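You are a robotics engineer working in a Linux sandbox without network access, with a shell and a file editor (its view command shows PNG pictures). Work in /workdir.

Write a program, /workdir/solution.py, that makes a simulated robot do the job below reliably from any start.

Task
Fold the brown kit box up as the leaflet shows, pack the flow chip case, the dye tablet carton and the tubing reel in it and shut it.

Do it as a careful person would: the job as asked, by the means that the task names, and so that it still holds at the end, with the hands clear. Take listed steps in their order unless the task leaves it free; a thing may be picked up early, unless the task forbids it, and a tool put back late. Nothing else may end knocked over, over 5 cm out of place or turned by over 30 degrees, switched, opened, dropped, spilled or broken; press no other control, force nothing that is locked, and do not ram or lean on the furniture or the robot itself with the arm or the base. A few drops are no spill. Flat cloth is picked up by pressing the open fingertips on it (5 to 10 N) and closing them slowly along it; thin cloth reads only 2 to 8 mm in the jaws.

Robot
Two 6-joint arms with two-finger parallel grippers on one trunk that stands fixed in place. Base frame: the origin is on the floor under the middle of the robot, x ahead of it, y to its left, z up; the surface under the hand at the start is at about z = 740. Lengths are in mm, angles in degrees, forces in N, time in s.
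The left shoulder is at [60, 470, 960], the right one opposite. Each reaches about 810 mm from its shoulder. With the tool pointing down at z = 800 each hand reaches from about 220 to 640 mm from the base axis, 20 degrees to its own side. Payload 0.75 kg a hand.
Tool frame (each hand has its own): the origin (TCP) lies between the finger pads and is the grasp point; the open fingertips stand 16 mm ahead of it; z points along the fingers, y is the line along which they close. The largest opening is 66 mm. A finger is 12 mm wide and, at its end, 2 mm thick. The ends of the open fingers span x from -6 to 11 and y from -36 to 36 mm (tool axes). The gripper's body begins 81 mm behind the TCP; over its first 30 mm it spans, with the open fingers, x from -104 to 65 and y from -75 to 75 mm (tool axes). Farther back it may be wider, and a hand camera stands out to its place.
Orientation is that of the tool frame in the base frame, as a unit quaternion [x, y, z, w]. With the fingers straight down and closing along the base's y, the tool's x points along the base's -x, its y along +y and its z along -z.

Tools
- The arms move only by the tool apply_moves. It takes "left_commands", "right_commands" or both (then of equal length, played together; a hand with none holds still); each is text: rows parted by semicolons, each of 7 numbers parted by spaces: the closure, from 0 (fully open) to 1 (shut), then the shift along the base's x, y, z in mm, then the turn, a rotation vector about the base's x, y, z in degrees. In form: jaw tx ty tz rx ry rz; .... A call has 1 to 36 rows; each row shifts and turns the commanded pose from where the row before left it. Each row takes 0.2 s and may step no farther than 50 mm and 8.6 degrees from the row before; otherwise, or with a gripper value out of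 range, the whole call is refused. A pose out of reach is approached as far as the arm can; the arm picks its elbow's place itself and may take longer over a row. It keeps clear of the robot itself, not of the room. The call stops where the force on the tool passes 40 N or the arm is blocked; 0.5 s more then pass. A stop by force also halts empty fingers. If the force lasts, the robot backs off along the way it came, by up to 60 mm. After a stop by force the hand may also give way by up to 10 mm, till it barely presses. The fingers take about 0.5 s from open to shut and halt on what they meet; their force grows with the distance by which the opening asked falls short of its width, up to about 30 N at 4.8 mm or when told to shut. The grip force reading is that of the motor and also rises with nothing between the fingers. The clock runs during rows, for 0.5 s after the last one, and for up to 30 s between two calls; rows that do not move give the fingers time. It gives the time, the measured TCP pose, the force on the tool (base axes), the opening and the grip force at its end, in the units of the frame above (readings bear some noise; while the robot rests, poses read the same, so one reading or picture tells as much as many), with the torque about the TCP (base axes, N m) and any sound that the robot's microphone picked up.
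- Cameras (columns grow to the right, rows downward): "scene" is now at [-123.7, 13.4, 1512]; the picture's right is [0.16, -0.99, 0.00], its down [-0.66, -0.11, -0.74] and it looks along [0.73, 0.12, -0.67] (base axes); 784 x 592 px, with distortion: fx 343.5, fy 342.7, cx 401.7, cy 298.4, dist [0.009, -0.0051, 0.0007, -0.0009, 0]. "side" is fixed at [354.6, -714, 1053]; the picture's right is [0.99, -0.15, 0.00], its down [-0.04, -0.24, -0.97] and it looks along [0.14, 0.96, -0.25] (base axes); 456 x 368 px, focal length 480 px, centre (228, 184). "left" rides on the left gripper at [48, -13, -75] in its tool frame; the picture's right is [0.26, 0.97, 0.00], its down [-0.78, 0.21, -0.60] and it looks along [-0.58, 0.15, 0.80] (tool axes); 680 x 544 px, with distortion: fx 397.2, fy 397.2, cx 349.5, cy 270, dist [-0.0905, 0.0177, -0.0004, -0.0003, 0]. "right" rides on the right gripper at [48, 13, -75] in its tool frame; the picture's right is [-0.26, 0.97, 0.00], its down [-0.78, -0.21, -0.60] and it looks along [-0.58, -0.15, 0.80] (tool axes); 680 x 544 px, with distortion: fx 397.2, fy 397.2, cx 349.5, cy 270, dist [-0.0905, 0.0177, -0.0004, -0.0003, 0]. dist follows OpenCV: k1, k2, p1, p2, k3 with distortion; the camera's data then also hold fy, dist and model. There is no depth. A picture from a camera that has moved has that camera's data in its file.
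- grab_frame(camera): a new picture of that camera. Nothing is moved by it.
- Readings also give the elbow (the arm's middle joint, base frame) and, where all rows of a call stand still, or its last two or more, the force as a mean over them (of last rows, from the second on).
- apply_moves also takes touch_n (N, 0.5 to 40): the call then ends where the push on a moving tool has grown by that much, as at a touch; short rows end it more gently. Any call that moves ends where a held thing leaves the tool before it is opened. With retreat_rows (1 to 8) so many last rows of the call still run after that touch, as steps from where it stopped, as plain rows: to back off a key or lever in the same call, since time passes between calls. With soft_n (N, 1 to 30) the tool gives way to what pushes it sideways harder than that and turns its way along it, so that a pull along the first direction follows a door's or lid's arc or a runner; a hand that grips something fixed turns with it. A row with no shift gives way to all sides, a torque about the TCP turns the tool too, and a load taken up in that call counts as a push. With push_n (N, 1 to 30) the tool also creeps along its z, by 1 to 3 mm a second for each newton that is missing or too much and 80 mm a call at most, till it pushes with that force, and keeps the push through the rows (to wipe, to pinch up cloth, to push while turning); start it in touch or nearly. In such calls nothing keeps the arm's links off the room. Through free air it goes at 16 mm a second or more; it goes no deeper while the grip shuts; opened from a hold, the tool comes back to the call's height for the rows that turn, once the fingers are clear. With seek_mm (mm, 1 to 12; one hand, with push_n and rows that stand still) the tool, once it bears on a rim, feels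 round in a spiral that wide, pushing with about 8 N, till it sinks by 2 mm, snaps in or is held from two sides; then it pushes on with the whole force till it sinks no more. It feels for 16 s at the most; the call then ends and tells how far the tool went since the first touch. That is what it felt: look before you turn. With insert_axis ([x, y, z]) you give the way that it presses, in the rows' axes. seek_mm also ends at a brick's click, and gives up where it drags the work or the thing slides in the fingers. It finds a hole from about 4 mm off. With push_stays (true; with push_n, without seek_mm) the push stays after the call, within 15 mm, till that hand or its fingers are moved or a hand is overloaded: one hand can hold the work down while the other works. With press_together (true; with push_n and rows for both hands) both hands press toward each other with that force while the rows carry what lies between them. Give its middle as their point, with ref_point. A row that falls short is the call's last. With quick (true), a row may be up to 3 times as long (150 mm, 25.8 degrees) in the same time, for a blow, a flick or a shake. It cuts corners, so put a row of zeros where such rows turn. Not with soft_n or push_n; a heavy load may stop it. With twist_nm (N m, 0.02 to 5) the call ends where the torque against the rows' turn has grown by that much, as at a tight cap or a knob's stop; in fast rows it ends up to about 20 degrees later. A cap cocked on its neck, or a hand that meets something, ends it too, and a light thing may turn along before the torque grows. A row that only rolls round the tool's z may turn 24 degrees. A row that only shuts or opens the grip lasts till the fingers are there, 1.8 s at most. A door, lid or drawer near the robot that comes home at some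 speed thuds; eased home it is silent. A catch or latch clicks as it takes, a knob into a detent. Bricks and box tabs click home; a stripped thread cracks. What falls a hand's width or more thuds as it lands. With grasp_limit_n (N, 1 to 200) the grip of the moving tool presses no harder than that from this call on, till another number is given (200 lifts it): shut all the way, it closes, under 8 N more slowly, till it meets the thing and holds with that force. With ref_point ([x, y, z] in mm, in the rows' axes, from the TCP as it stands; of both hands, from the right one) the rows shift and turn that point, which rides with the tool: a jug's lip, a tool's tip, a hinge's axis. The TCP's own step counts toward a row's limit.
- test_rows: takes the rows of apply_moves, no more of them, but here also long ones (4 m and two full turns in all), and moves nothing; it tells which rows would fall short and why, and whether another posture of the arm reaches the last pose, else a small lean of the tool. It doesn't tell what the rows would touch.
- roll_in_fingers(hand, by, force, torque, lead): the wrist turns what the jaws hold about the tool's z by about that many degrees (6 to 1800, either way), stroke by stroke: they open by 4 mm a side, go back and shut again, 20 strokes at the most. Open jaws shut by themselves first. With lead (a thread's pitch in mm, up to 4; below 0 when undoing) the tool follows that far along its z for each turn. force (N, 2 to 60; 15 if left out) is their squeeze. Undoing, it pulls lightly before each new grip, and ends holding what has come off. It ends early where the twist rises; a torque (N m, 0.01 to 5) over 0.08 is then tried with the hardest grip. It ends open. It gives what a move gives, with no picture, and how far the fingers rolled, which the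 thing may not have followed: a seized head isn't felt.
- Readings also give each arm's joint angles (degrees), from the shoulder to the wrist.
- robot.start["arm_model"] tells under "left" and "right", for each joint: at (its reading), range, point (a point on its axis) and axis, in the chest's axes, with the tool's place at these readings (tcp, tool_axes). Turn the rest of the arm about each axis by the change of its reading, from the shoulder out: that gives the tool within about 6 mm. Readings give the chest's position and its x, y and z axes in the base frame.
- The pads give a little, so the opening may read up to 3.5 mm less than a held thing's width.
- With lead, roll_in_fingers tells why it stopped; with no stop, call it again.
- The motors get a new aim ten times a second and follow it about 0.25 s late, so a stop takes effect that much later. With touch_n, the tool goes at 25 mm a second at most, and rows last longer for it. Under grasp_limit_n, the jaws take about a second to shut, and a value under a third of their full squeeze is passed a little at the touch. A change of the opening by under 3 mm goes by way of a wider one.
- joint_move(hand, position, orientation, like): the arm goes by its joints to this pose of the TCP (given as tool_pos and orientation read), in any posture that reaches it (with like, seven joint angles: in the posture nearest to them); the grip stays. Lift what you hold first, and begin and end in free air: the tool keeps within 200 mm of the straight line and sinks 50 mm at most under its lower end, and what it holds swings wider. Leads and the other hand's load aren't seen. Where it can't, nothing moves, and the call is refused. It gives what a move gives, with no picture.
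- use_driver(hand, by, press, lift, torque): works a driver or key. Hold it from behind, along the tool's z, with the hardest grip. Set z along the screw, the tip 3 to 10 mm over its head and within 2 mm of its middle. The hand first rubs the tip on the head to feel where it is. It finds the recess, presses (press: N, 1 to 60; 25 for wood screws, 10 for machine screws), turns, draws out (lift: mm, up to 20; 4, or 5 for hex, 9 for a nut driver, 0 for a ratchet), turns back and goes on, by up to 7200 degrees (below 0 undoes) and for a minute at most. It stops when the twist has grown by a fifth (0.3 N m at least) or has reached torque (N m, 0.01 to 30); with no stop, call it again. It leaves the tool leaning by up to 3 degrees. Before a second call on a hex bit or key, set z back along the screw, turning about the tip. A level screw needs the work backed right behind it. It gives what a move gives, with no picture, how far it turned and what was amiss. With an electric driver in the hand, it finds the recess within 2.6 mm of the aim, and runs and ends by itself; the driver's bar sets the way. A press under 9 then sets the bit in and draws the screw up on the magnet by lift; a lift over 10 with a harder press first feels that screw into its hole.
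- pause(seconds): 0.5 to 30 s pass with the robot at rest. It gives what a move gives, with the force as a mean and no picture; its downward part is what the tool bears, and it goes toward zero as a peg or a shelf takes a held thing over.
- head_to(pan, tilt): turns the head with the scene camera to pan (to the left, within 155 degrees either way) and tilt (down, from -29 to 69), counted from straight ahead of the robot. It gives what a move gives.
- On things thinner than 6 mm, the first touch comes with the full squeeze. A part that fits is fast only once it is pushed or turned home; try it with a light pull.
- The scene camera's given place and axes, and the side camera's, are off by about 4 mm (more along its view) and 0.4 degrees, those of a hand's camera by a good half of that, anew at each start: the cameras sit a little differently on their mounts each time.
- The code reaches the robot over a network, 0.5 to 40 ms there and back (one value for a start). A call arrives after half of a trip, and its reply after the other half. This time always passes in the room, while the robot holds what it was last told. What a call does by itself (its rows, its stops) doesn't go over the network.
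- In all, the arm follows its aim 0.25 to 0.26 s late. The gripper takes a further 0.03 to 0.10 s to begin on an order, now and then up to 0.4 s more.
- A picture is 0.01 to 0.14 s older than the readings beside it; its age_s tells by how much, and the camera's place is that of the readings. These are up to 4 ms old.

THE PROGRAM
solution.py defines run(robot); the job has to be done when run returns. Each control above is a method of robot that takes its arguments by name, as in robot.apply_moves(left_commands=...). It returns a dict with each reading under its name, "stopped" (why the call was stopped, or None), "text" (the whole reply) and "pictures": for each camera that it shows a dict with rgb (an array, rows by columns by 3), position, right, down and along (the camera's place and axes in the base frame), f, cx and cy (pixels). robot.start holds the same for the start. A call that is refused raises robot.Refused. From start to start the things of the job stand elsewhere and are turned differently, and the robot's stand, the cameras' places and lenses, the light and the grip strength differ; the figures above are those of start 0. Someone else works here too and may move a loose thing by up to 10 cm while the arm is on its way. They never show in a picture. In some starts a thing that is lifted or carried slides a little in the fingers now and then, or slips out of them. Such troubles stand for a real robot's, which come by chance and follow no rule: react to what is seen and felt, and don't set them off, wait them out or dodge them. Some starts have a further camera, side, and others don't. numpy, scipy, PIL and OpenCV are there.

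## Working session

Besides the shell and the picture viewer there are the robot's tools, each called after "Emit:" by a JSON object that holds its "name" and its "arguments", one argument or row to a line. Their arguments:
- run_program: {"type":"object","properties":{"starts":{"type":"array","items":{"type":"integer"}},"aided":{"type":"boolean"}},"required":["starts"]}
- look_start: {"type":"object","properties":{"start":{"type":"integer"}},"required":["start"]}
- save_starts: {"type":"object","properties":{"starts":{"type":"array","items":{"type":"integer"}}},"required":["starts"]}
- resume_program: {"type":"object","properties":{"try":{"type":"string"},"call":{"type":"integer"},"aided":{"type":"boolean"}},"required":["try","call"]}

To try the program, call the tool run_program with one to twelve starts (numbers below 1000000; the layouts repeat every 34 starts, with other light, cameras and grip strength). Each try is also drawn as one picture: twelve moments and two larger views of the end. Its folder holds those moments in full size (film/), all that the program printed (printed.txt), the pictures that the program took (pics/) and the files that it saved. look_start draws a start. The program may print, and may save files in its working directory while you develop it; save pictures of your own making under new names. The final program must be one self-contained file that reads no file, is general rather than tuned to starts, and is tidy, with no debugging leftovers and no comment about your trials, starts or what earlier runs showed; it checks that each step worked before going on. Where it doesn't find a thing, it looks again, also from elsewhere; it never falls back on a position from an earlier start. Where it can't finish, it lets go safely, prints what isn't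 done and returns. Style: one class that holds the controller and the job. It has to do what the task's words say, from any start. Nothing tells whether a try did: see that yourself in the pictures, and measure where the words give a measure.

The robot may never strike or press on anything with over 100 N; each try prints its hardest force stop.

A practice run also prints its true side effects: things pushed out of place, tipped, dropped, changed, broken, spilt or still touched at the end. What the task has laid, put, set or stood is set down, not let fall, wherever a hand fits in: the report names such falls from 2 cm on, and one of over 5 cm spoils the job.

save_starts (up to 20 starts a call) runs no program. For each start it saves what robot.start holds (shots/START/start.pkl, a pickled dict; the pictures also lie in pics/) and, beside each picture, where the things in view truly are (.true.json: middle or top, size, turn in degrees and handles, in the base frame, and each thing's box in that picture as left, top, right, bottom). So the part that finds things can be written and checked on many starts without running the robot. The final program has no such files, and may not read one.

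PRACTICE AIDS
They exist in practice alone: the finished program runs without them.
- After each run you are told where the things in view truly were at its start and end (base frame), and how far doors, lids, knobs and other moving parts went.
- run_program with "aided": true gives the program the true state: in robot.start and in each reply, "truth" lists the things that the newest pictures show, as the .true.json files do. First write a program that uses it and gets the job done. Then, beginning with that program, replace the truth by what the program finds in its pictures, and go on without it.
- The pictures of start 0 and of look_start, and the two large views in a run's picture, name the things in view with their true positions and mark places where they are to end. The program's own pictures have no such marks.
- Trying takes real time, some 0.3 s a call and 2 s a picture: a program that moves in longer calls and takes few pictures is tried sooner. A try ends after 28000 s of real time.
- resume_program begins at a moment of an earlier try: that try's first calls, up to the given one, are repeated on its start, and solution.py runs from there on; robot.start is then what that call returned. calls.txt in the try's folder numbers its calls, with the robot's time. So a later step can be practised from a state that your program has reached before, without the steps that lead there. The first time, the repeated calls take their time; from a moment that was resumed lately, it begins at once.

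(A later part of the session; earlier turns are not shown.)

```bash
cd /workdir && cat dev/vis.py dev/plan.py
```

```text
    # ------------------------------------------------------------------ cameras

    def look(self, name):
        """A new picture, with its camera's calibrated pose as T."""
        cam = dict(self.robot.grab_frame(camera=name)["pictures"][name], name=name)
        U, _, V = np.linalg.svd(np.column_stack([cam["right"], cam["down"], cam["along"]]))
        cam["given"] = pose(U @ V, cam["position"])
        cam.setdefault("fy", cam["f"])
        cam["dist"] = np.asarray(cam.get("dist", np.zeros(5)), float)
        if name in HANDS:
            cam["angles"] = self.read_angles(name)
            cam["given"] = inverse(self.read_pose(name)) @ cam["given"]
        cam["T"] = self.camera_pose(cam, self.offset, self.stand, self.mount)
        return self.prepare(cam)

    @staticmethod
    def prepare(cam):
        """Add the smoothed picture, its warmth (red less blue) and the mask of what is not the black robot."""
        cam["smooth"] = cv2.GaussianBlur(cam["rgb"].astype(np.float32), (0, 0), 0.8)
        cam["warmth"] = cam["smooth"][..., 0] - cam["smooth"][..., 2]
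        light = cam["smooth"].max(-1)
        bright = (light > 0.5 * np.percentile(light, 75)).astype(np.uint8)
        bright = cv2.morphologyEx(bright, cv2.MORPH_CLOSE, np.ones((9, 9)))
        cam["free"] = cv2.erode(bright, np.ones((7, 7)), borderValue=0)
        return cam

    @staticmethod
    def camera_pose(cam, offset, stand, mount):
        name = cam["name"]
        carrier = stand[name] @ arm_frames(name, cam["angles"] + offset[name])[-1] if name in HANDS else np.eye(4)
        return nudged(carrier @ cam["given"], mount.get(name, np.zeros(6)))

    @staticmethod
    def sample(image, pixels):
        pixels = pixels.astype(np.float32)
        return cv2.remap(image, pixels[..., 0], pixels[..., 1], cv2.INTER_LINEAR, borderValue=0)

    def outline_matches(self, cam, box, reach):
        """Points of the flat blank's outline, the card edges found near them and the normals, in pixels."""
        points, outward = [], []
        for a, b in zip(OUTLINE, np.roll(OUTLINE, -1, 0)):
            d = unit(b - a)
            for t in np.arange(3, np.linalg.norm(b - a) - 2.9, 4):
                points.append([*(a + d * t), CARD])
                outward.append([d[1], -d[0], 0])
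        points, outward = np.array(points), np.array(outward)
        at = project(cam, carry(box, points))
        tangent = project(cam, carry(box, points + np.cross(EZ, outward))) - at
        normal = tangent[:, ::-1] * [-1, 1] / (np.linalg.norm(tangent, axis=1, keepdims=True) + 1e-9)
        shifts = np.arange(-reach - 2, reach + 2.01, 0.5)
        line = at[:, None] + shifts[:, None] * normal[:, None]
        warmth, free = self.sample(cam["warmth"], line), self.sample(cam["free"], line)
        drop = (warmth[:, :-4] - warmth[:, 4:]) * free[:, 2:-2]
        k = drop[:, 1:-1].argmax(1) + 1
        a, b, c = (drop[np.arange(len(k)), k + i] for i in (-1, 0, 1))
        shift = shifts[k + 2] + 0.25 * (a - c) / np.minimum(a - 2 * b + c, -1e-6)
        good = (b > 12) & (a <= b) & (c <= b) & (a > 0) & (c > 0)
        return points[good], (at + shift[:, None] * normal)[good], normal[good]

    def fit_camera(self, cam, reaches):
        """Move the camera till the blank's outline fits; gives the matches that then agree."""
        for reach in reaches:
            points, found, normal = self.outline_matches(cam, self.box, reach)
            if len(points) < 40:
                return None

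            def misses(x):
                return ((project({**cam, "T": nudged(cam["T"], x)}, carry(self.box, points)) - found) * normal).sum(1)

            x = least_squares(lambda x: np.append(misses(x), x * 0.15), np.zeros(6), loss="cauchy",
                              f_scale=reach / 6, max_nfev=20).x
            agree = np.abs(misses(x)) < 0.6
            cam = {**cam, "T": nudged(cam["T"], x)}
        return (points[agree], found[agree], normal[agree]) if agree.mean() > 0.75 and agree.sum() > 70 else None

    def adjust(self, views, errors, box):
        """Fit the arms' and cameras' errors and the blank's place, counted from box, to the views of the blank."""

        def split(x):
            stand = {h: pose(from_rotvec([*e[3:], 0]), SHOULDER[h] + e[:3]) @ pose(p=-SHOULDER[h])
                     for h, e in zip(HANDS, x[12:22].reshape(2, 5))}
            return (dict(zip(HANDS, x[:12].reshape(2, 6))), stand,
                    dict(zip(HANDS + ("scene",), x[22:40].reshape(3, 6))), nudged(box, [*x[40:43], 0, 0, x[43]]))

        def misses(x):
            offset, stand, mount, blank = split(x)
            parts = [x / ERROR_SPREAD]
            for cam, (points, found, normal) in views:
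                T = self.camera_pose(cam, offset, stand, mount)
                parts.append(((project({**cam, "T": T}, carry(blank, points)) - found) * normal).sum(1) / 1.5)
            return np.concatenate(parts)

        fit = least_squares(misses, errors, method="lm", max_nfev=6 * len(errors))
        self.offset, self.stand, self.mount, self.box = split(fit.x)
        for hand in HANDS:
            T = self.tip(hand, self.posture[hand] - self.trim[hand])
            self.aim[hand] = Way(T[:3, 3], T[:3, :3])
        self.residual = 1.5 * np.sqrt(np.mean(fit.fun[len(errors):] ** 2))
        return fit.x

    def viewpoint(self, hand, target, R, distance):
        """The waypoint from which the hand's camera has the target just beyond the fingertips."""
        eye, gaze = R @ ([48, -13 * SIDE[hand], -75] - TIP), R @ unit([-0.42, 0.11 * SIDE[hand], 0.9])
        return Way(target - distance * gaze - eye, R)

    def next_viewpoint(self, hand, taken, rng):
        """A viewpoint over the blank, within easy reach, that is most unlike the postures taken."""
        best, score = None, -1
        for _ in range(120):
            R = from_rotvec([*rng.uniform(-32, 32, 2), 0]) @ turn(EZ, rng.uniform(-180, 180)) @ DOWN
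            target = carry(self.box, [0, rng.uniform(-40, 130), 0])
            view = self.viewpoint(hand, target, R, rng.uniform(230, 320))
            p, q = view.p, self.solve(hand, view)
            body = p - 120 * R[:, 2]
            if (q is None or q[2] < 30 or q[4] < 25 or p[2] < TABLE_Z + 70 or unit(target - p)[2] > -0.72
                    or not 270 < body[0] < self.box[0, 3] + 70 or p[0] < 250 or SIDE[hand] * body[1] < -120):
                continue
            novelty = min([np.linalg.norm((q - t) * [1, 1.5, 1.5, 1, 1, 0.5]) for t in taken] + [-abs(q[5]) + 400])
            if novelty > score and self.plan({hand: [view]}, 45):
                best, score = view, novelty
        return best

    def calibrate(self):
        """Look at the flat blank from several postures to learn where the fingers truly are."""
        scene = self.look("scene")
        views = [(scene, self.fit_camera(scene, (8, 4, 2)))]
        rng, errors, box = np.random.default_rng(0), 0 * ERROR_SPREAD, self.box
        for hand in HANDS:
            taken = []
            while len(taken) < 12 and sum(cam["name"] == hand for cam, _ in views) < 7:
                self.reach(hand, [self.next_viewpoint(hand, taken, rng)], 50)
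                taken.append(self.posture[hand])
                cam = self.look(hand)
                matches = self.fit_camera(cam, (45, 30, 15, 8, 4, 3))
                if matches:
                    views.append((cam, matches))
                    errors = self.adjust(views, errors, box)
            self.move({hand: [self.park_pose(hand)]}, 45)

    # ------------------------------------------------------------------ choosing poses

    def card_points(self, folds):
        """Points on the edges of the panels that have these new angles, and on those of all others."""
        touched, others = folded_rims(tuple(self.angles.items()), tuple((n, round(a)) for n, a in folds.items()))
        return carry(self.box, touched), carry(self.box, others)

    def room_points(self):
        return np.vstack([self.furniture] + [carry(T, shell(-SIZES[name] / 2, SIZES[name] / 2, 10))
                                             for name, T in self.things.items()])

    def cost(self, hand, path, room, other, limit=np.inf):
        """How near a path comes to the arm's limits, to the room and to the other hand: 0 is easy, 1 is barely to be done."""
        worst, q = 0.0, None
        for way in path[::-2] + path[:1]:
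            q = self.solve(hand, way)
            if q is None or q[4] < 0:
                return np.inf
            touched, others = self.card_points(way.folds)
            worst = max(worst, short([*(JOINT_RANGE[1] - q), *(q - JOINT_RANGE[0]), q[4] - 12], 18)
                        + short((HAND_SHELL @ way.R[2]).min() + way.p[2] - TABLE_Z - 5, 25)
                        + short(clearance(way, room), (12, 30)) + short(np.subtract(clearance(way, other), 12), 35)
                        + short(np.add(clearance(way, others), (2, 0)), (6, 20))
                        + short(np.add(clearance(way, touched), (7, 0)), (5, 15)))
            if worst > limit:
                break
        return worst

    def choose(self, hands, make, ranges, other=NOWHERE, tries=160):
        """The best plan that make gives for values in these ranges (low, liked, high)."""
        low, liked, high = np.array(ranges, float).T
        room, best = self.room_points(), Plan(np.inf)
        for k in range(tries):
            hand, flip = hands[k // 2 % len(hands)], (-1) ** k
            x = liked if k < 2 * len(hands) else self.rng.uniform(low, high)
            if k > tries / 2 and best.hand:
                hand, (flip, *x) = best.hand, best.values
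                x = np.clip(self.rng.normal(x, (high - low) * (1.1 - k / tries) / 3), low, high)
            path = placed(self.box, make(flip, *x))
            cost = 0.2 * np.sum(((x - liked) / (high - low)) ** 2)
            cost += self.cost(hand, path, room, other, best.cost - cost)
            if cost < best.cost:
                best = Plan(cost, hand, path, (flip, *x))
        return best

    def pressing(self, panel, us, vs, force, against=np.zeros(3)):
        """A task: press shut fingers on a panel, within these ranges on the blank, till it lies on the table."""
        lifted = [self.angles["back"], self.angles["lid"] + 6] if panel == "lid" else [0, 0]
        stages = [{"tipped": 0, "back": a, "lid": b} for a, b in steps(lifted, [0, 0], 12) if b > 8]

        def make(flip, u, v, lean_x, lean_y, twist):
            way = Way(np.array([u, v, CARD]), leaning(flip, lean_x, lean_y, twist), 0.0)
            way = raised(way, CARD - lowest(way))
            down = [way._replace(p=carry(panel_frame(panel, folds), way.p), folds=folds) for folds in stages]
            return [raised((down + [way])[0], 8), *down, way, way._replace(force=-force * EZ),
                    way._replace(force=against - force * EZ)]
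        return make, [us, vs, *LEANS]

    def pinching(self, name, radius, angle, along, aside=0.0):
        """A task: take a wall between the fingers, down to this distance from its crease."""
        H = self.hinge(name)

        def make(flip, place, lean):
            way = jaws(H, radius * spoke(angle) + place * EY + aside * spoke(angle + 90), angle, lean, flip, 0.0,
                       folds=FRONT_DONE if name == "front" else {name: angle})
            return [drawn(way, (66 - radius) / spoke(lean)[0], 34), drawn(way, 0, 34), way, way]
        return make, [along, (-48, 0, 48)]

    def front_grip(self):
        return self.pinching("front", 12, 90, (-40, 0, 40), 3.4)

    def front_press(self):
        """A task: press both fingertips on top of the front wall, from the front, where the lid does not come."""
        H = self.hinge("top", {"front": 90})

        def make(flip, along, tilt):
            R = facing(-spoke(-tilt), flip * EY)
            point = [CARD / 2, along, 2.5] + TIP_WIDTH / 2 * spoke(90 - tilt)
            way = Way(carry(H, point), H[:3, :3] @ R, 50.0, folds=FRONT_DONE)
            return [raised(way, 10), way, way._replace(force=-12 * EZ)]
        return make, [(-20, 0, 20), (30, 45, 55)]

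    def team(self, hands, work, hold, avoid=NOWHERE):
        """The best plan for one of these hands to do the first task while the other hand does the second."""
        best, apart = Plan(np.inf), {}
        middle = carry(self.box, hold[0](1, *np.array(hold[1])[:, 1])[-1].p)
        for attempt, hand in itertools.product(range(4), hands):
            if best.cost < 0.15 * attempt:
                break
            if attempt % 2 == 0:
                apart[hand] = shell(*middle + np.outer([-1, 1], [60, 20, 60]) + [0, -SIDE[hand] * (130 - 25 * attempt), 120], 30)
            first = self.choose([hand], *work, np.vstack([apart[hand], avoid]))
            if first.hand is None:
                continue
            path = first.path
            moved = np.vstack([self.card_points(way.folds)[0] for way in path[::-2]])
            swept = np.vstack([hand_points(way) for way in path[::-2] + [raised(path[0], 40)]])
            self.furniture, kept = np.vstack([self.furniture, moved[moved[:, 2] > TABLE_Z + 10]]), self.furniture
            second = self.choose([OTHER[hand]], *hold, swept, 60 * len(hold[1]))
            self.furniture = kept
            if second.hand:
                apart[hand] = hand_points(second.path[-1])
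                cost = self.cost(hand, path, self.room_points(), avoid) + second.cost
                best = min(best, first._replace(cost=cost, hold=second.path), key=lambda plan: plan.cost)
        return best

    def glide(self, hand, a, b):
        """Waypoints from a to b with all joints turning evenly."""
        ends = [self.solve(hand, way) for way in (a, b)]
        if ends[0] is None or ends[1] is None:
            return None
        count = max(np.abs(ends[1] - ends[0]) @ [1, 1, 1, 0.7, 0.7, 0.7] / 9, 1)
        frames = [(t, self.tip(hand, ends[0] + t * (ends[1] - ends[0]))) for t in steps(0, 1, 1 / count)[1:]]
        return [Way(T[:3, 3], T[:3, :3], a.opening + t * (b.opening - a.opening)) for t, T in frames]

    def backed(self, hand, way, up, back):
        """The waypoint raised and drawn back along the fingers, or less of it if the arm does not reach that."""
        toward = unit((SHOULDER[hand] - way.p) * [1, 1, 0])
        for inward in (0, 0.2, 0.5, 1):
            moved = Way(way.p + up * (EZ + inward * toward) - back * way.R[:, 2], way.R, way.opening)
            if self.solve(hand, moved) is not None:
                return moved
        return Way(*way[:3])

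    def travel(self, hand, goal, within=1.0):
        """Go through free air to a waypoint, over whatever is in the way."""
        goal, start = Way(*goal[:3]), Way(*self.aim[hand][:3])
        other, best = hand_points(self.aim[OTHER[hand]]), (np.inf, None)
        around = np.vstack([self.room_points(), self.card_points({})[1]])
        for height, back, aside in itertools.product((0, 90, 140, 210, 280), (0, 50), (False, True)):
            stops = [self.backed(hand, w, max(TABLE_Z + height - w.p[2] + back * w.R[2, 2], 0), back) for w in (start, goal)]
            stops[1:1] = [self.park_pose(hand)._replace(opening=goal.opening)] * aside
            legs = [self.glide(hand, a, b) for a, b in zip(stops, stops[1:])]
            if None in legs or best[0] < height / 3000 + aside / 5:
                continue
            out, home = (self.backed(hand, w, 0, back) for w in (start, goal))
            path = [out, stops[0], *sum(legs, []), home, goal]
            path = [a for a, b in zip(path, path[1:]) if np.abs(a.p - b.p).max() + 50 * np.abs(a.R - b.R).max() > 1] + [goal]
            cost = 0.0
            for way in self.rows({hand: path}, 25)[hand]:
                free = np.clip(min(np.linalg.norm(way.p - w.p) for w in (start, goal)) / 80, 0.05, 1)
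                cost = max(cost, short(np.add(clearance(way, around), 25 * (1 - free)), 25)
                           + short(np.subtract(clearance(way, other), 10), 25)
                           + short(hand_points(way)[:, 2].min() - TABLE_Z + 30 * (1 - free), 30))
            best = min(best, (cost + height / 3000 + back / 2000 + aside / 5, path), key=lambda b: b[0])
        if best[0] > 2.5:
            raise RuntimeError(f"no free way for the {hand} hand")
        self.reach(hand, best[1], within)

    def park(self, *hands):
        for hand in hands:
            if np.linalg.norm(self.aim[hand].p - self.park_pose(hand).p) > 5:
                self.travel(hand, self.park_pose(hand), 50)
                self.anchor(hand)

    @contextlib.contextmanager
    def holding(self, hands, work, hold, tipped=False):
        """Take hold of the box and keep it while one of these hands works; gives that hand, its path and its values."""
        lying = self.angles
        held = {**lying, "tipped": 1, "lid": lying["lid"] / 2} if tipped else lying
        plan = self.arrange(hands, work, hold, held)
        holder, before = OTHER[plan.hand], self.box
        self.travel(holder, plan.hold[0], 4)
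        self.track(["scene", plan.hand])
        if np.abs(difference(before, self.box)).max() > 6:
            raise RuntimeError("the box has been moved")
        self.move({holder: plan.hold[1:]}, 6)
        self.angles = dict(held)
        self.track(["scene", plan.hand], ["lid"] * tipped)
        yield plan.hand, placed(self.box, work[0](*plan.values)), plan.values
        self.move({holder: [way for way in plan.hold[::-1] if not way.force.any()]}, 6)
        self.angles["tipped"] = 0

    def arrange(self, hands, work, hold, held):
        lying, self.angles = self.angles, held
        plan = self.team(hands, work, hold)
        self.angles = lying
        return plan
```

```bash
cd /workdir && cat dev/job.py dev/dbg.py build.py
```

```text
    # ------------------------------------------------------------------ ways to fold

    def hinge(self, name, folds=()):
        return hinge_frame(name, {**self.angles, **dict(folds)})

    def sweeping(self, name, length, angles, depths, preload=0.0, fork=False, **folds):
        """Makes the paths on which the face of one finger takes a panel by its edge and leads it round its crease."""
        def make(flip, along, tilt, lean, opening=OPENING):
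            H, path, face = self.hinge(name), [], 90 - tilt
            for a, depth in np.broadcast(angles, depths):
                out, on = spoke(a), spoke(a + 90)
                point = length * out - CARD / 2 * on + along * EY - depth * spoke(max(a, face))
                force = -preload * out * np.clip((70 - a - tilt) / 20, 0, 1)
                if fork:
                    face, gap = max(face, a), spoke(max(face - a, 0))
                    opening = min((depth * gap[2] + CARD) / gap[0], OPENING)
                else:
                    force = force + min(a / 12, 1) * CREASE / (length - depth * (a > face)) * on
                path.append(jaws(H, point, face, lean, flip, opening, -1, force, {**folds, name: a}))
            return [shifted(path[0], 10 * H[:3, 0])] + path
        return make

    def roles(self):
        """The hands on the side of the front wall and on that of the lid."""
        return HANDS if self.box[1, 1] < 0 else HANDS[::-1]

    def wait(self, seconds):
        self.reply = self.robot.pause(seconds=seconds)

    def let_go(self, hand, opening, back=35):
        way = Way(self.aim[hand].p, self.aim[hand].R, opening)
        self.move({hand: [way, way._replace(p=way.p - back * way.R[:, 2])]}, 8)

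    def ease_back(self, hand, path, name, angle):
        """Follow a panel back as far as it springs: let go at once, it would swing too far and lose its set."""
        self.move({hand: slack([way for way in path[:0:-1] if way.folds[name] >= angle])}, 7)

    def scoop(self, hand, path, name, push):
        """Slide a finger along the table to an edge and lift it, pushing at it all the while. False if it slips off."""
        beside = path[0]
        self.travel(hand, raised(beside, 8), 3)
        self.move({hand: [raised(beside, self.box[2, 3] - 2.5 - lowest(beside))] * 2}, 3)
        rise = self.tip(hand)[2, 3] - 0.3 - beside.p[2]
        path = [way._replace(p=way.p + rise * EZ) for way in path]
        self.move({hand: slack(path[:2])}, 3)
        more = 0.0
        for way in (way for way in path[1:] if way.folds[name] < 25):
            inward = -(self.box @ self.hinge(name))[:3, :3] @ spoke(way.folds[name])
            self.move({hand: [way._replace(force=way.force + more * inward)]}, 3)
            self.note(' a%d' % way.folds[name], more, -inward @ self.reply[hand + "_force"], self.miss(hand) @ inward)
            if self.miss(hand) @ inward > 10:
                return False
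            more = np.clip(more + 0.7 * (push + inward @ self.reply[hand + "_force"]), 0, 3)
        return True

    def lift(self, hand, values, name, length, peak, push=8):
        """Raise a panel that lies flat: first by friction, so little that it cannot slip, then from beneath."""
        for _ in range(4):
            height = length * spoke(self.angles[name])[2]
            angles = steps(self.angles[name], peak if height > 4 else 20, 5)
            depths = np.clip(np.maximum(height - 0.7, (angles - 45) / 2), -0.7, max(height, 13))
            path = placed(self.box, self.sweeping(name, length, angles, depths, push)(*values))
            if not self.scoop(hand, path, name, push):
                self.angles[name], push = 0.0, push + 1
                self.move({hand: [raised(self.aim[hand], 10)]}, 8)
            elif height > 4:
                self.move({hand: [way for way in path if way.folds[name] >= 25]}, 6)
                return path
            else:
                self.wait(3)
                self.move({hand: path[:1:-1] + [raised(path[2], 0), raised(path[0], path[2].p[2] - path[0].p[2])]}, 3)
                self.angles[name] = 5.0
                self.say('pried', hand)
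        raise RuntimeError(f"the {name} panel slips off the finger")

    def cock_lid(self, peak=70):
        """Bend the lid up, so that a press on it tips the rest of the blank off the table."""
        work = (self.sweeping("lid", 187.1, steps(0, peak, 16), -0.7, flap=0),
                [(-48, 0, 48), (10, 20, 30), (-35, 0, 35), (36, 45, 66)])
        hold = self.pressing("back", (-65, 0, 65), (90, 100, 110), 24, 4 * EY)
        with self.holding(self.roles()[1:], work, hold) as (hand, _, values):
            path = self.lift(hand, values, "lid", 187.1, peak)
            self.wait(5)
            self.say('peak', hand)
            self.ease_back(hand, path, "lid", 0.4 * peak)
            self.move({hand: [shifted(self.aim[hand], 20 * self.box[:3, 1])]}, 8)

    def start_side(self, name):
        """Tip the blank by its lid, take the side between the fingers and close them: that bends it up."""
        work = (self.sweeping(name, 51.2, steps(0, 90, 7), 19, 2, True),
                [(-52, -25 * PANELS[name].outward[0], 52), (15, 35, 45), (-50, 0, 50)])
        hold = self.pressing("lid", (-50, 0, 50), (175, 195, 240), 18)
        with self.holding(self.roles()[:1], work, hold, tipped=True) as (hand, path, _):
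            self.travel(hand, raised(path[0], 8), 3)
            self.move({hand: path}, 3)
            self.say('forked', hand)
            self.ease_back(hand, path, name, 30)
            self.let_go(hand, 45)

    def overfold(self, name, length, peak, hold, **folds):
        """Lead a raised panel far beyond upright and keep it there a while, so that it springs back to upright."""
        work = (self.sweeping(name, length, steps(self.angles[name] - 4, peak, 8), 14, 3, **folds),
                [(-25, 0, 25), (0, 12, 30), (-40, 0, 40), (34, 40, 50)])
        with self.holding(HANDS, work, hold, tipped=PANELS[name].parent == "lid") as (hand, path, _):
            self.travel(hand, raised(path[0], 20), 3)
            self.follow(hand, path, 6)
            self.wait(9)
            self.say('peak', hand, hand)
            self.ease_back(hand, path, name, peak / 2)
            self.let_go(hand, path[0].opening + 8)

    def fold_side(self, name):
        hold = self.pressing("base", (-55, 0, 55), (-30, 0, 30), 24, 3 * self.hinge(name)[:3, 0])
        self.overfold(name, 51.2, 146, hold, **{ear + name[-1]: 0 for ear in ("fear", "bear")})

    def fold_on_lid(self, name, peak):
        self.overfold(name, 43.6, peak, self.pressing("lid", (-40, 0, 40), (150, 195, 240), 20, 2 * self.hinge(name, {"back": 0, "lid": 0})[:3, 0]))

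    def fold_ear(self, name, peak):
        """Push an ear round with the shut fingers."""
        side = PANELS[name].parent
        locked = name.startswith("bear")
        H = self.hinge(name, {side: 89 if locked else 85})
        up, first = np.sign(H[2, 1]), self.angles[name] - 12

        def make(flip, radius, lean_x, lean_y, twist):
            R = leaning(flip, lean_x, lean_y, twist)
            corners = finger_corners(Way(np.zeros(3), H[:3, :3].T @ R, 0), (0, 16))
            path = []
            for a in steps(first, peak, 14):
                on = spoke(a + 90)
                point = radius * spoke(a) + up * 9 * EY - (CARD / 2 + (corners @ on).max()) * on
                path.append(Way(carry(H, point), R, 0.0, H[:3, :3] @ on * 1.2 * (a > first + 15), {name: max(a, first + 12)}))
            return path

        work = make, [(36, 42, 46), (-35, 0, 35), (-35, 0, 35), (-90, 0, 90)]
        hold = self.front_grip() if locked else self.pinching(side, 22, 85, (-50, 0, 50))
        with self.holding(HANDS, work, hold) as (hand, path, _):
            self.say('held', OTHER[hand])
            self.travel(hand, raised(path[0], 25), 3)
            self.follow(hand, path, 8)
            self.wait(6)
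            self.say('peak', hand)
            back = slack([way for way in path[::-1] if way.folds[name] > 0.45 * peak])
            self.move({hand: back + [raised(back[-1], 30)]}, 10)
            self.say('back', OTHER[hand])

    def raise_front(self):
        """Lift the front wall by the inner wall's edge and lead it up against the ears."""
        work = (self.sweeping("front", 106.4, steps(0, 96, 24), (-0.7, 5, 5, 10, 13), inner=0),
                [(-18, 0, 18), (10, 20, 30), (-35, 0, 35), (36, 42, 50)])
        hold = self.pressing("base", (-45, 0, 45), (0, 30, 62), 24, -4 * EY)
        with self.holding(self.roles()[:1], work, hold) as (hand, _, values):
            path = self.lift(hand, values, "front", 106.4, 96)
            self.say('up', hand)
            self.ease_back(hand, path, "front", 45)
            self.let_go(hand, path[0].opening + 8)

    def roll_over(self):
        """Push the inner wall over the ears and wipe it down with one finger, then squeeze it and rock its tabs home."""
        G, clicks = self.hinge("top", {"front": 90}), self.clicks
        front, rolled = self.angles["front"] - 12, min(self.angles["top"] + self.angles["inner"], 80)
        stages = ([(a, rolled, 18) for a in steps(front, 90, 12)] + [(90, a, 15) for a in steps(rolled, 100, 15)[1:]]
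                  + [(90, 112, 15), (90, 122, 20), (90, 131, 27), (90, 141, 33), (90, 149, 40)])

        def roll(flip, along, tilt, lean):
            path = []
            for a, b, radius in stages:
                top = min(0.7 * b, 80)
                folds = {"fear+": 90, "fear-": 90, "front": a, "top": top, "inner": b - top}
                T = inverse(G) @ panel_frame("inner", folds)
                point = carry(T, [along, PANELS["inner"].crease[1] - radius, 0]) - TIP_THICKNESS * EZ * (b < 80)
                point[2] = min(point[2], carry(T, [along, -183, 0])[2] - TIP_THICKNESS) if b < 80 else point[2]
                force = T[:3, 2] * CREASE / radius * min(b / 50, 1) if b < 90 else -EX * CREASE / radius
                path.append(jaws(G, point, -tilt * min((149 - b) / 40, 1), lean, flip, 30, 1, force, folds))
            return path + [jaws(G, [up - 5, point[1], 3.4] - 33 * spoke(face), face, lean, flip, 0.0, folds=FRONT_DONE)
                           for face, up in ((0, 0), (-13, 3), (16, -4))]

        work, hold = (roll, [(-30, 0, 30), (14, 20, 30), (-30, 0, 30)]), self.pressing("base", (-45, 0, 45), (10, 40, 62), 20)
        with self.holding(self.roles()[:1], work, hold) as (hand, (*path, upright, out, inward), _):
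            self.travel(hand, raised(path[0], 30), 3)
            self.follow(hand, path[:-5], 5, 1.0)
            self.say('100', hand, hand)
            for way in path[-5:]:
                self.follow(hand, [way], 4, 1.0)
                self.say('wipe', hand, hand)
            self.move({hand: [between(path[-1], upright, t)._replace(opening=0) for t in (0, 0.3, 0.6, 1, 1, 1, 1)]}, grasp_limit_n=10)
            self.say('squeezed', hand, hand)
            for attempt in range(4):
                self.move({hand: [out, out]}, 4, grasp_limit_n=200)
                self.say('out', hand, hand)
                self.move({hand: [inward, inward]}, 4)
                self.say('in', hand, hand)
                if self.clicks > clicks:
                    break
            self.move({hand: [upright]}, 4)
            self.let_go(hand, 60, 50)

    def swinging(self, *poses):
        """A task: lift the lid on the back of one finger, slide in towards its crease and lead the back wall and the lid
        through these angles, the other finger then being behind the back wall."""
        H, stages = self.hinge("back"), []
        now = np.array([self.angles["back"], self.angles["lid"]])
        poses = [now, now + max(75 - now.sum(), 1) / 2, *poses]
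        for back, lid in np.vstack([now] + [steps(a, b, 12 if min(a) > 34 else 7)[1:] for a, b in zip(poses, poses[1:])]):
            folds = {"back": back, "lid": lid, **{n: self.angles[n] for n in ("flap", "wing+", "wing-")}}
            end = carry(inverse(hinge_frame("back", {})) @ panel_frame("lid", folds), [*PANELS["flap"].crease, 0])
            slope = back + lid
            face = np.interp(slope, (14, 40, 75, 126), (40, 32, 32, 45))
            depth = min(end[2] - 8, np.interp(slope, (10, 45, 75), (25, 50, 93)))
            stages.append((end - depth * spoke(max(slope, face + 22)) - TIP_THICKNESS * spoke(face + 90), face,
                           np.interp(slope, (75, 120), (0, OPENING)), 130 / (143 - depth) * spoke(slope + 90), folds))

        def make(flip, along, lean):
            path = [jaws(H, point + along * EY, face, lean, flip, opening, 1, force, folds)
                    for point, face, opening, force, folds in stages]
            return [Way(path[0].p + 35 * H[:3, 0], *path[0][1:3], folds=path[0].folds)] + path
        return make, [(-25, 0, 25), (-25, 0, 25)]

    def raise_back(self):
        with self.holding(self.roles()[1:], self.swinging((91, 35)), self.front_press()) as (hand, path, _):
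            self.travel(hand, path[0], 3)
            self.move({hand: path[:6]}, 8)
            self.say('mid', hand)
            self.move({hand: path[6:]}, 8)
            self.wait(3)
            self.say('peak', hand)
            self.ease_back(hand, path, "back", 38)
            self.let_go(hand, 0, 110)

    def shut(self):
        """One hand spans the lid's crease and lowers the lid, while the other steadies the box and then tucks the flap in."""
        front, hand = self.roles()
        flap, poses = self.angles["flap"], [(91, 35), (91, 47), (90, 59), (89, 67), (89, 79), (89, 85)]

        def tuck(R, along, back, lid, angle):
            T = self.box @ panel_frame("flap", {"back": back, "lid": lid, "flap": angle})
            corner = R[:, 0] * np.sign(R[2, 0]) * TIP_WIDTH / 2
            return Way(carry(T, [along, 297, 0]) - corner, R, 50.0, T[:3, 2] * max(angle - flap, 0) / 8)

        plan = self.team([hand], self.swinging(*poses), self.front_press())
        *path, ajar, entered, down = plan.path
        with self.holding(plan):
            self.travel(hand, path[0], 3)
            self.move({hand: path[:-3]}, 8)
            self.follow(hand, path[-3:], 8)
            self.wait(5)
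            self.say('upright', hand)
        R, along = plan.hold[0].R, carry(inverse(self.box), plan.hold[0].p)[0]
        bend = [tuck(R, along, *poses[-3], a) for a in steps(flap - 10, 102, 12)]
        self.move({front: [drawn(self.aim[front], 40, 50), drawn(bend[0], 40, 50)]})
        self.follow(hand, [ajar, ajar], 5)
        self.say('ajar', hand)
        self.reach(front, bend[:1])
        self.move({front: bend, hand: [ajar._replace(force=ajar.force - way.force * [1, 1, 0]) for way in bend]}, 4)
        self.say('bent', front)
        self.move({front: [raised(tuck(R, along, *poses[-2], 100), 4)._replace(force=bend[-1].force)],
                   hand: [entered._replace(force=self.aim[hand].force)]}, 4)
        self.say('entered', front)
        self.move({front: [drawn(self.aim[front], 25, 50)], hand: [down]}, 4)
        self.say('down', front)
        press = Way(carry(self.box, [along, -45, 57]), R, 50.0)
        self.move({front: [raised(self.aim[front], 30), raised(press, 35), press, press._replace(force=-8 * EZ)]}, 8)
        self.say('pressed', front)
        self.let_go(hand, OPENING, 50)
        self.wait(15)
        self.say('held', front)
        self.move({front: [press, raised(press, 25)]}, 3)
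        self.say('off', front)

    def lead_panel(self, name, radius, ranges, *poses):
        """Take a panel of the lid between the fingers and lead it through these sets of the creases' angles."""
        names = sorted({name, *poses[0]})
        keys = [[self.angles[n] for n in names]] + [[pose.get(n, self.angles[n]) for n in names] for pose in poses]
        legs = [[dict(zip(names, folds)) for folds in steps(a, b, 10)] for a, b in zip(keys, keys[1:])]
        stages = [(self.hinge(name, folds), folds) for leg in legs for folds in leg]

        def make(flip, along, lean):
            path = [jaws(H, radius * spoke(folds[name]) + along * EY, folds[name], lean, flip, 0.0, folds=folds) for H, folds in stages]
            return [drawn(path[0], 0, 50)] + path

        with self.holding(self.roles()[1:], (make, ranges), self.front_grip()) as (hand, path, _):
            out = 75 if name == "lid" else 40
            self.travel(hand, drawn(path[0], out, 50), 3)
            self.move({hand: path[:2] + path[1:2]}, 10)
            self.say('gripped', hand)
            self.move({hand: path[1:-len(legs[-1])]}, 8)
            self.wait(3)
            self.say('peak', hand)
            self.move({hand: path[-len(legs[-1]):]}, 8)
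            self.let_go(hand, 50, out)


np.set_printoptions(precision=2, suppress=True, linewidth=200)
SHORT = {'right side':'side+','left side':'side-','right front ear':'fear+','left front ear':'fear-','right back ear':'bear+','left back ear':'bear-','front wall':'front','wall top':'top','inner wall':'inner','back wall':'back','lid':'lid','lid flap':'flap','right lid wing':'wing+','left lid wing':'wing-'}
def truth_angles(T):
    A = {SHORT[k[14:]]: t['now'] for k, t in T.items() if k[14:] in SHORT}
    for k, t in T.items():
        n = SHORT.get(k[14:], '')
        if 'ear' in n and 'side' + n[-1] not in A and 'brown kit box' in T:
            a = np.array(t['axis']) @ turn(EZ, T['brown kit box']['yaw']); s = 1 if n[-1] == '+' else -1
            a = a * s * (1 if n[0] == 'b' else -1); A['side' + n[-1]] = math.degrees(math.atan2(math.hypot(a[1], a[2]), s * a[0]))
    return A
class Spy:
    def __init__(self, robot):
        self.r = robot; self.start = robot.start; self.n = 0; self.log = []; self.truth = {}; self.npic = 0
        self.eat(robot.start)
    def eat(self, r):
        self.fresh = [t['name'] for t in r.get('truth', [])]
        for t in r.get('truth', []): self.truth[t['name']] = t
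    def __getattr__(self, k):
        def f(**kw):
            self.n += 1
            r = getattr(self.r, k)(**kw); self.eat(r)
            self.log.append((k, kw, {a: b for a, b in r.items() if a != 'pictures'}))
            for l in r['text'].splitlines():
                if 'sound' in l or 'heard' in l or 'microphone' in l: OUT.write('[%d] %s\n' % (self.n, l))
            return r
        return f
OUT = open('notes.txt', 'w')
class Dev(KitPacker):
    def __init__(self, robot):
        super().__init__(Spy(robot)); self.robot.Refused = robot.Refused; self.shots = []
    def note(self, *a):
        OUT.write('[%d] ' % self.robot.n + ' '.join('%.2f' % x if isinstance(x, float) else str(x) for x in a) + '\n'); OUT.flush()
    def true_box(self):
        b = self.robot.truth['brown kit box']; return pose(turn(EZ, b['yaw']), [*b['centre'][:2], TABLE_Z])
    def true_angles(self):
        return truth_angles({k: self.robot.truth[k] for k in self.robot.fresh})
    def tell(self, tag, hand=None):
        s = ''
        if 'brown kit box' in self.robot.truth:
            b = self.robot.truth['brown kit box']
            s = 'box %d %d %d y%d t%d ' % (*b['centre'], b['yaw'], b['tilt']) + ' '.join('%s=%.1f' % kv for kv in sorted(self.true_angles().items()) if abs(kv[1]) > .25)
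        if hand:
            s += ' | tip %s err %s F %s' % (carry(inverse(self.box), self.tip(hand)[:3, 3]).round(1), ((self.tip(hand)[:3, 3] - self.aim[hand][0]) @ self.box[:3, :3]).round(1), (np.array(self.reply[hand + '_force']) @ self.box[:3, :3]).round(1))
        self.note(tag, s)
    def say(self, tag, hand=None, cam='scene'):
        self.look(cam)
        now = self.true_angles(); last = self.__dict__.setdefault('said', {})
        b = self.robot.truth['brown kit box']; now['box'] = np.array([*b['centre'], b['yaw'], b['tilt']])
        s = ' '.join('%s=%s' % (k, np.round(v).astype(int)) for k, v in sorted(now.items()) if np.abs(v - last.get(k, 0)).max() > .9)
        last.update({k: v for k, v in now.items() if np.abs(v - last.get(k, 0)).max() > .9})
        if hand: s += ' | err %s F %s o %.0f' % (((self.tip(hand)[:3, 3] - self.aim[hand][0]) @ self.box[:3, :3]).round(1), (np.array(self.reply[hand + '_force']) @ self.box[:3, :3]).round().astype(int), self.reply[hand + '_opening'])
        self.note(tag, s)
    def cheat(self):
        self.angles.update(self.true_angles())
        A, B = [], []
        for k in self.robot.fresh:
            t = self.robot.truth[k]
            if k in SIZES: self.things[k] = pose(turn(EZ, t['yaw']), t['centre'])
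            if k[14:] in SHORT and 'wing' not in k:
                A.append(hinge_frame(SHORT[k[14:]], self.angles)[:3, 3]); B.append(t['pivot'])
        T = self.true_box()
        x = least_squares(lambda x: (carry(nudged(T, [x[0], x[1], 0, 0, 0, x[2]]), A) - B)[:, :2].ravel(), np.zeros(3)).x
        T = nudged(T, [x[0], x[1], 0, 0, 0, x[2]])
        if 'bias' not in self.__dict__: self.bias = self.box @ inverse(T)
        self.box = self.bias @ T
    def step(self, tag, *need):
        self.park(*HANDS); self.say('=> ' + tag); self.cheat()
        left = set(need) - set(self.true_angles())
        for c in ('side', 'left', 'right'):
            if left and (c != 'side' or self.__dict__.get('has_side', 1)):
                try: self.look(c)
                except Exception: self.has_side = 0; continue
                got = {k: v for k, v in self.true_angles().items() if k in left}; self.angles.update(got); left -= set(got); self.note(c, got)
        self.mark(tag)
    def why(self, hand, path, other):
        out = {}
        for way in path:
            q = self.solve(hand, way); t, o = self.card_points(way.folds)
            if q is None: return 'no reach'
            for k, v in dict(q=short([*(JOINT_RANGE[1] - q), *(q - JOINT_RANGE[0]), q[4] - 12], 18), table=short((HAND_SHELL @ way.R[2]).min() + way.p[2] - TABLE_Z - 5, 25), room=short(clearance(way, self.room_points()), (12, 30)), hand=short(np.subtract(clearance(way, other), 12), 35), card=short(np.add(clearance(way, o), (2, 0)), (6, 20)), own=short(np.add(clearance(way, t), (7, 0)), (5, 15))).items(): out[k] = max(out.get(k, 0), v)
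        return ' '.join('%s %.1f' % kv for kv in out.items() if kv[1] > .15)
    def state(self):
        s = {k: v for k, v in self.__dict__.items() if k not in ('robot', 'shots', 'reply')}
        s['aim'] = {h: tuple(w) for h, w in self.aim.items()}
        return pickle.loads(pickle.dumps(s))
    def look(self, name):
        cam = super().look(name)
        self.shots.append(dict({k: v for k, v in cam.items() if not (isinstance(v, np.ndarray) and v.size > 100)}, n=self.robot.n, state=self.state(), reply={k: v for k, v in self.reply.items() if k != 'pictures'}, truth={k: self.robot.truth[k] for k in self.robot.fresh}))
        return cam
    def move(self, paths, *a, **k):
        super().move(paths, *a, **k)
        self.robot.log[-1][2]['ctl'] = {h: (self.command[h], self.way[h], self.posture[h] - self.trim[h], self.aim[h].force) for h in paths}
    def mark(self, tag):
        pickle.dump(self.state(), open('state_%s.pkl' % tag, 'wb')); self.note('MARK ' + tag, 't', self.reply.get('time_s'))
    def restore(self, blob, n):
        self.__dict__.update(pickle.loads(blob)); self.robot.n = n
        self.aim = {h: Way(*w) for h, w in self.aim.items()}
        if self.lead['left'].shape != LEAD.shape: self.lead = {h: LEAD.copy() for h in HANDS}; self.lags = {h: [] for h in HANDS}
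    def finish(self):
        pickle.dump((self.shots, self.robot.log), open('log.pkl', 'wb'))
def run(robot):
    d = Dev(robot)
    try:
        if RESUME: d.restore(*RESUME)
        experiment(d)
    except Exception as e:
        import traceback; d.note('EXC', repr(e)[:150], [(f.name, f.lineno) for f in traceback.extract_tb(e.__traceback__)][:1:-1][:4]); print('EXCEPTION')
    d.finish()
def setup(d):
    d.box=d.true_box()
    d.move({h:[d.park_pose(h)] for h in HANDS},45)
    for h in HANDS: d.anchor(h)
    d.reply=d.robot.head_to(pan=0,tilt=55)
    d.calibrate()
    d.note(difference(d.true_box(),d.box),d.residual,d.mount)
    d.look('scene'); d.mark('cal')
tn=lambda a: math.tan(math.radians(a)); sn=lambda a: math.sin(math.radians(a)); cs=lambda a: math.cos(math.radians(a))
def leaf(d,x=650,y0=-330,y1=90):
    d.furniture=np.vstack([shell((110,-560,770),(180,560,843),25),[(x+h*.26,y,740+h) for h in range(0,266,20) for y in range(y0,y1+1,20)]])
import sys,re,os
# build.py experiment.py [rundir tag]
src=''.join(open('dev/'+f).read() for f in ('kin.py','ctl.py','vis.py','plan.py','job.py','dbg.py') if os.path.exists('dev/'+f))+open(sys.argv[1]).read()
if len(sys.argv)>2:
    n=int(re.findall(r'\[(\d+)\] MARK %s '%re.escape(sys.argv[3]),open(f'runs/{sys.argv[2]}/notes.txt').read())[-1])
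    src+='\nRESUME=(%r,%d)\n'%(open(f'runs/{sys.argv[2]}/state_{sys.argv[3]}.pkl','rb').read(),n); print('call',n)
else: src+='\nRESUME=None\n'
open('solution.py','w').write(src); compile(src,'s','exec')
```

```bash
cd /workdir && cat cmap.py dry.py ed.py n.sh last.sh pos.py dev/util.py; cat e21.py; ls shots/0 shots/0/pics; cat shots/0/pics/*scene*.true.json | head -c 3000
```

```text
# cost of every step for box poses: cmap.py leaflet_x "x,y,yaw ..." [steps]
import sys,os,pickle,numpy as np,multiprocessing as mp
src=''.join(open('dev/'+f+'.py').read() for f in ('kin','ctl','vis','plan','job','dbg'))
st=pickle.load(open('shots/2/start.pkl','rb')); os.chdir('/tmp/dry'); exec(src)
class R: Refused=Exception; start=st
class Got(Exception): pass
class D(Dev):
    def arrange(s,hands,work,hold,held):
        s.angles=held; p=s.team(hands,work,hold)
        raise Got(p.cost,(s.why(p.hand,p.path,hand_points(p.hold[-1]))+' | '+s.why(OTHER[p.hand],p.hold,NOWHERE)+' '+p.hand+str(np.round(p.values))) if p.hand else '')
S=lambda a:{'side+':a,'side-':a}; FD=dict(FRONT_DONE,lid=28); BE=dict(FD,**{'bear+':92,'bear-':92}); W=lambda a,b:{'wing+':a,'wing-':b}
STEPS={'cock':({},lambda d:d.cock_lid()),'s+':({'lid':38},lambda d:d.start_side('side+')),'s-':({'lid':32,'side+':35},lambda d:d.start_side('side-')),
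'f+':(dict(S(35),lid=28),lambda d:d.fold_side('side+')),'f-':({'side+':83,'side-':35,'lid':28},lambda d:d.fold_side('side-')),
'e+':(dict(S(83),lid=28),lambda d:d.fold_ear('fear+',150)),'e-':({**S(83),'lid':28,'fear+':88},lambda d:d.fold_ear('fear-',150)),
'fr':({**S(83),'lid':28,'fear+':88,'fear-':88},lambda d:d.raise_front()),'roll':({**S(83),'lid':28,'fear+':88,'fear-':88,'front':48,'top':10,'inner':8},lambda d:d.roll_over()),
'b+':(FD,lambda d:d.fold_ear('bear+',160)),'b-':({**FD,'bear+':92},lambda d:d.fold_ear('bear-',160)),
'W+':({**BE,**W(49,49),'flap':35},lambda d:d.fold_on_lid('wing+',152)),'W-':({**BE,**W(92,49),'flap':35,'lid':20},lambda d:d.fold_on_lid('wing-',152)),
'F':({**BE,**W(92,92),'flap':35,'lid':17},lambda d:d.fold_on_lid('flap',114)),'back':({**BE,**W(92,92),'flap':68,'lid':14},lambda d:d.raise_back())}
for t,A in (('l',{'lid':28}),('h',{'back':36,'lid':24})):
    for m,s in (('+',1),('-',-1)):
        STEPS[t+m]=({**BE,**A},lambda d,m=m,s=s:d.lead_panel('wing'+m,24,[np.sort([s*26,s*30,s*33]),np.sort([s*45,s*75,s*95])],{'wing'+m:90},{'wing'+m:50}))
    STEPS[t+'f']=({**BE,**A,**W(49,49)},lambda d:d.lead_panel('flap',20,[(-20,0,20),(-40,0,40)],{'back':5,'lid':20,'flap':75},{'back':5,'lid':20,'flap':40}))
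names=sys.argv[3].split() if len(sys.argv)>3 else list(STEPS)
def job(p):
    out=[]
    for n in names:
        d=D(R); leaf(d,int(sys.argv[1]),-200,250); d.box=flat(p[0],p[1],740,p[2]); d.angles.update(STEPS[n][0])
        try: STEPS[n][1](d)
        except Got as g: out.append(g.args)
    return out
P=[tuple(map(int,a.split(','))) for a in sys.argv[2].split()]
print(' '*12,' '.join(names))
for p,o in zip(P,mp.Pool(2).imap(job,P)):
    print(*p,':',' '.join('%d'%min(10*c,99) for c,w in o))
    if len(sys.argv)>4: print('\n'.join('   %s %s'%(n,w) for n,(c,w) in zip(names,o) if c>.5))
# dry run of solution.py against an ideal kinematic robot; angles after each step: DRY dict in the experiment
import sys,pickle,os,time,numpy as np
os.makedirs('/tmp/dry',exist_ok=True)
run=sys.argv[1]; shots,log=pickle.load(open(f'runs/{run}/log.pkl','rb'))
src=open('solution.py').read(); os.chdir('/tmp/dry')
G={}; exec(compile(src,'solution.py','exec'),G)
class R:
    Refused=Exception
    start=dict([l[2] for l in log if 'left_tool_pos' in l[2]][-1],truth=list(shots[-1]['truth'].values()))
    def __getattr__(s,k): return lambda **kw: dict(s.start,stopped=None,text='',left_force=np.zeros(3),right_force=np.zeros(3))
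D=G['Dev']; D.read_angles=lambda s,h: s.posture[h]-s.trim[h] if h in s.trim else np.zeros(6)+30
D.look=lambda s,n: None; D.learn_lag=lambda s,h:None; D.say=lambda *a:None
peak={}; last={}
mv=D.move
def move(s,paths,*a,**k):
    mv(s,paths,*a,**k)
    for p in paths.values():
        for w in p:
            for n,v in w.folds.items():
                if n!='base': peak[n]=max(peak.get(n,0),v); last[n]=v
D.move=move
def step(s,tag,*a):
    s.park(*G['HANDS'])
    for n,v in peak.items(): s.angles[n]=max(s.angles[n],.595*v-3*(v<100))
    if tag in('back','flap'): s.angles.update({n:last[n] for n in ('back','lid')})
    if peak.get('inner',0)>85: s.angles.update({n:90 for n in ('front','top','inner','fear+','fear-','side+','side-')})
    peak.clear(); s.note('step',tag,time.process_time())
D.step=step
G['run'](R()); print(''.join(l for l in open('notes.txt') if ']  a' not in l)[-1800:])
def sub(f,a,b,n=1):
    f='/workdir/dev/'+f+'.py'; s=open(f).read(); assert a in s,(f,a); open(f,'w').write(s.replace(a,b) if n==0 else s.replace(a,b,n))
def put(f,name,text,after=None):
    """replace (or add) the method or function of this name"""
    import re
    f='/workdir/dev/'+f+'.py'; s=open(f).read()
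    def span(name):
        m=re.search(r'^( *)(@[\w.()]+\n *)?def %s\('%name,s,re.M)
        if not m: return None
        e=re.search(r'\n+(?= {0,%d}\S)'%len(m.group(1)),s[m.end():])
        return m.start(),(m.end()+e.start() if e else len(s.rstrip('\n')))
    sp=span(name); text=text.strip('\n'); gap='\n\n' if text.startswith(' ') else '\n\n\n'
    if sp and not text: s=s[:sp[0]]+s[sp[1]:].lstrip('\n')
    elif sp: s=s[:sp[0]]+text+s[sp[1]:]
    elif after: e=span(after)[1]; s=s[:e]+gap+text+s[e:]
    else: s=s.rstrip('\n')+gap+text+'\n'
    open(f,'w').write(s)
#!/bin/bash
# notes of a run (default newest)
R=${1:-$(ls runs | tail -1)}; cat runs/$R*/notes.txt | tr -s ' ' | cut -c1-${2:-220}
#!/bin/bash
# last.sh cam count cols scale crop [skip]
R=$(ls runs | tail -1); F=$(ls -v runs/$R/pics/*_$1.png | head -n -${6:-0} | tail -$2 | sed "s/$/${5:+:$5}/"); python3 mont.py /tmp/m.png $3 $4 $F
import pickle,sys,re,os
R=sorted(os.listdir('runs'))[-1] if len(sys.argv)<4 else sys.argv[3]
s,l=pickle.load(open(f'runs/{R}/log.pkl','rb'))
m=re.search(r',(\d+)\)\n$',open(f'runs/{R}/solution.py').read()); n0=int(m.group(1)) if m else 0
f=lambda v:' '.join('%.0f'%x for x in v)
for i,(k,kw,r) in enumerate(l,n0+1):
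    if int(sys.argv[1])<=i<=int(sys.argv[2]) and k!='grab_frame': print(i,k[:5],''.join(a[0] for a in kw if 'comm' in a),'L',f(r['left_tool_pos']),'F',f(r['left_force']),'o%.0f'%r['left_opening'],'| R',f(r['right_tool_pos']),'F',f(r['right_force']),'o%.0f'%r['right_opening'],(r['stopped'] or '')[:60])
import numpy as np, cv2, json, glob, pickle
from scipy.spatial.transform import Rotation as Rot
def truth(s):
    T={}
    for f in glob.glob(f'/workdir/shots/{s}/pics/*.true.json'):
        for t in json.load(open(f))['things']: T[t['name']]=t
    return T
def start(s): return pickle.load(open(f'/workdir/shots/{s}/start.pkl','rb'))
def proj(p,X):
    R=np.array([p['right'],p['down'],p['along']]); Y=(np.asarray(X)-p['position'])@R.T
    x,y=Y[...,0]/Y[...,2],Y[...,1]/Y[...,2]; k1,k2,p1,p2,k3=p.get('dist',np.zeros(5)); r=x*x+y*y; g=1+k1*r+k2*r*r
    return np.stack([p['f']*(x*g+2*p1*x*y+p2*(r+2*x*x))+p['cx'],p.get('fy',p['f'])*(y*g+p1*(r+2*y*y)+2*p2*x*y)+p['cy']],-1)
def fk(m,q):
    T=np.eye(4)
    for i in range(7):
        a=np.array(m['axis'][i]); 
        if not a.any(): continue
        R=Rot.from_rotvec(a/np.linalg.norm(a)*np.radians(q[i]-m['at'][i])).as_matrix(); p=np.array(m['point'][i])
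        A=np.eye(4); A[:3,:3]=R; A[:3,3]=p-R@p; T=T@A
    B=np.eye(4); B[:3,:3]=np.array(m['tool_axes']).T; B[:3,3]=m['tcp']
    return T@B
def experiment(d):
    leaf(d); d.say('start'); d.cheat(); d.clicks=0
    d.raise_back(); d.step('back2','back','lid','flap')
    d.shut(); d.step('shut','back','lid','flap')
shots/0:
pics
start.pkl

shots/0/pics:
000_left.json
000_left.png
000_left.true.json
000_right.json
000_right.png
000_right.true.json
000_scene.json
000_scene.png
000_scene.true.json
000_side.json
000_side.png
000_side.true.json
{"time_s": 0.0, "things": [{"name": "brown kit box", "centre": [463.0, 105.0, 741.0], "size": [163.0, 153.0, 3.0], "yaw": 165.0, "tilt": 0, "foot_top_z": [740.0, 743.0], "box": [363, 330, 437, 391]}, {"name": "flow chip case", "centre": [533.0, 386.0, 749.0], "size": [84.0, 36.0, 18.0], "yaw": 170.0, "tilt": 0, "foot_top_z": [740.0, 758.0], "box": [302, 314, 327, 339]}, {"name": "brown kit box inside", "top": [462.0, 104.0, 743.0], "size": [136.0, 116.0], "yaw": 165.0}, {"name": "dye tablet carton", "centre": [466.0, 496.0, 749.0], "size": [66.0, 38.0, 19.0], "yaw": -11.0, "tilt": 0, "foot_top_z": [740.0, 759.0], "box": [258, 327, 284, 350]}, {"name": "tubing reel", "centre": [538.0, -210.0, 749.0], "size": [50.0, 50.0, 19.0], "yaw": -90.0, "tilt": 0, "foot_top_z": [740.0, 759.0], "box": [505, 341, 525, 359]}, {"name": "brown kit box right lid wing", "centre": [317.0, -66.0, 741.0], "handles": [[299.0, -73.0, 741.0]], "moves": "turns", "axis": [0.26, 0.97, 0.0], "pivot": [337.0, -68.0, 741.0], "now": 0.0, "shut_open": [90.0, 0.0], "box": [437, 397, 488, 430]}, {"name": "brown kit box right back ear", "centre": [333.0, 34.0, 741.0], "handles": [[331.0, 12.0, 741.0]], "moves": "turns", "axis": [-0.97, 0.26, 0.0], "pivot": [340.0, 62.0, 741.0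], "now": 0.0, "shut_open": [90.0, 0.0], "box": [407, 391, 436, 412]}, {"name": "brown kit box lid", "centre": [411.0, -87.0, 741.0], "moves": "turns", "axis": [-0.97, 0.26, 0.0], "pivot": [430.0, -18.0, 741.0], "now": 0.0, "shut_open": [90.0, 0.0], "box": [436, 353, 505, 419]}, {"name": "brown kit box back wall", "centre": [436.0, 6.0, 741.0], "moves": "turns", "axis": [-0.97, 0.26, 0.0], "pivot": [443.0, 31.0, 741.0], "now": -0.0, "shut_open": [90.0, 0.0], "box": [416, 346, 455, 398]}, {"name": "brown kit box right side", "centre": [359.0, 133.0, 741.0], "moves": "turns", "axis": [0.26, 0.97, 0.0], "pivot": [384.0, 126.0, 741.0], "now": -0.0, "shut_open": [90.0, 0.0], "box": [355, 371, 415, 407]}, {"name": "brown kit box lid flap", "centre": [388.0, -177.0, 741.0], "handles": [[384.0, -190.0, 741.0]], "moves": "turns", "axis": [-0.97, 0.26, 0.0], "pivot": [393.0, -156.0, 741.0], "now": 0.0, "shut_open": [90.0, 0.0], "box": [491, 371, 519, 419]}, {"name": "brown kit box right front ear", "centre": [385.0, 232.0, 741.0], "handles": [[395.0, 253.0, 741.0]], "moves": "turns", "axis": [0.97, -0.26, 0.0], "pivot": [377.0, 204.0, 741.0], "now": -0.0, "shut_open": [90.0, 0.0], "box": [339, 365, 364, 385]}, {"name": "brown kit box inner wall", "centre": [504.0, 259.0, 741.0], "handles": [[508.0, 276.0, 741.0]], "moves": "turns", "axis": [0.97, -0.26, 0.0], "pivot": [497.0, 235.0, 741.0], "now": 0.0, "shut_open": [90.0, 0.0], "box": [332, 321, 372, 363]}, {"name": "brown kit box left lid wing", "centre": [504.0, -115.0, 741.0], "handles": [[516.0, -131.0, 741.0]], "moves": "turns", "axis": [-0.26, -0.97, 0.0], "pivot": [486.0, -107.0, 741.0], "now": 0.0, "shut_open": [90.0, 0.0], "box": [456, 348, 502, 369]}, {"name": "
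```

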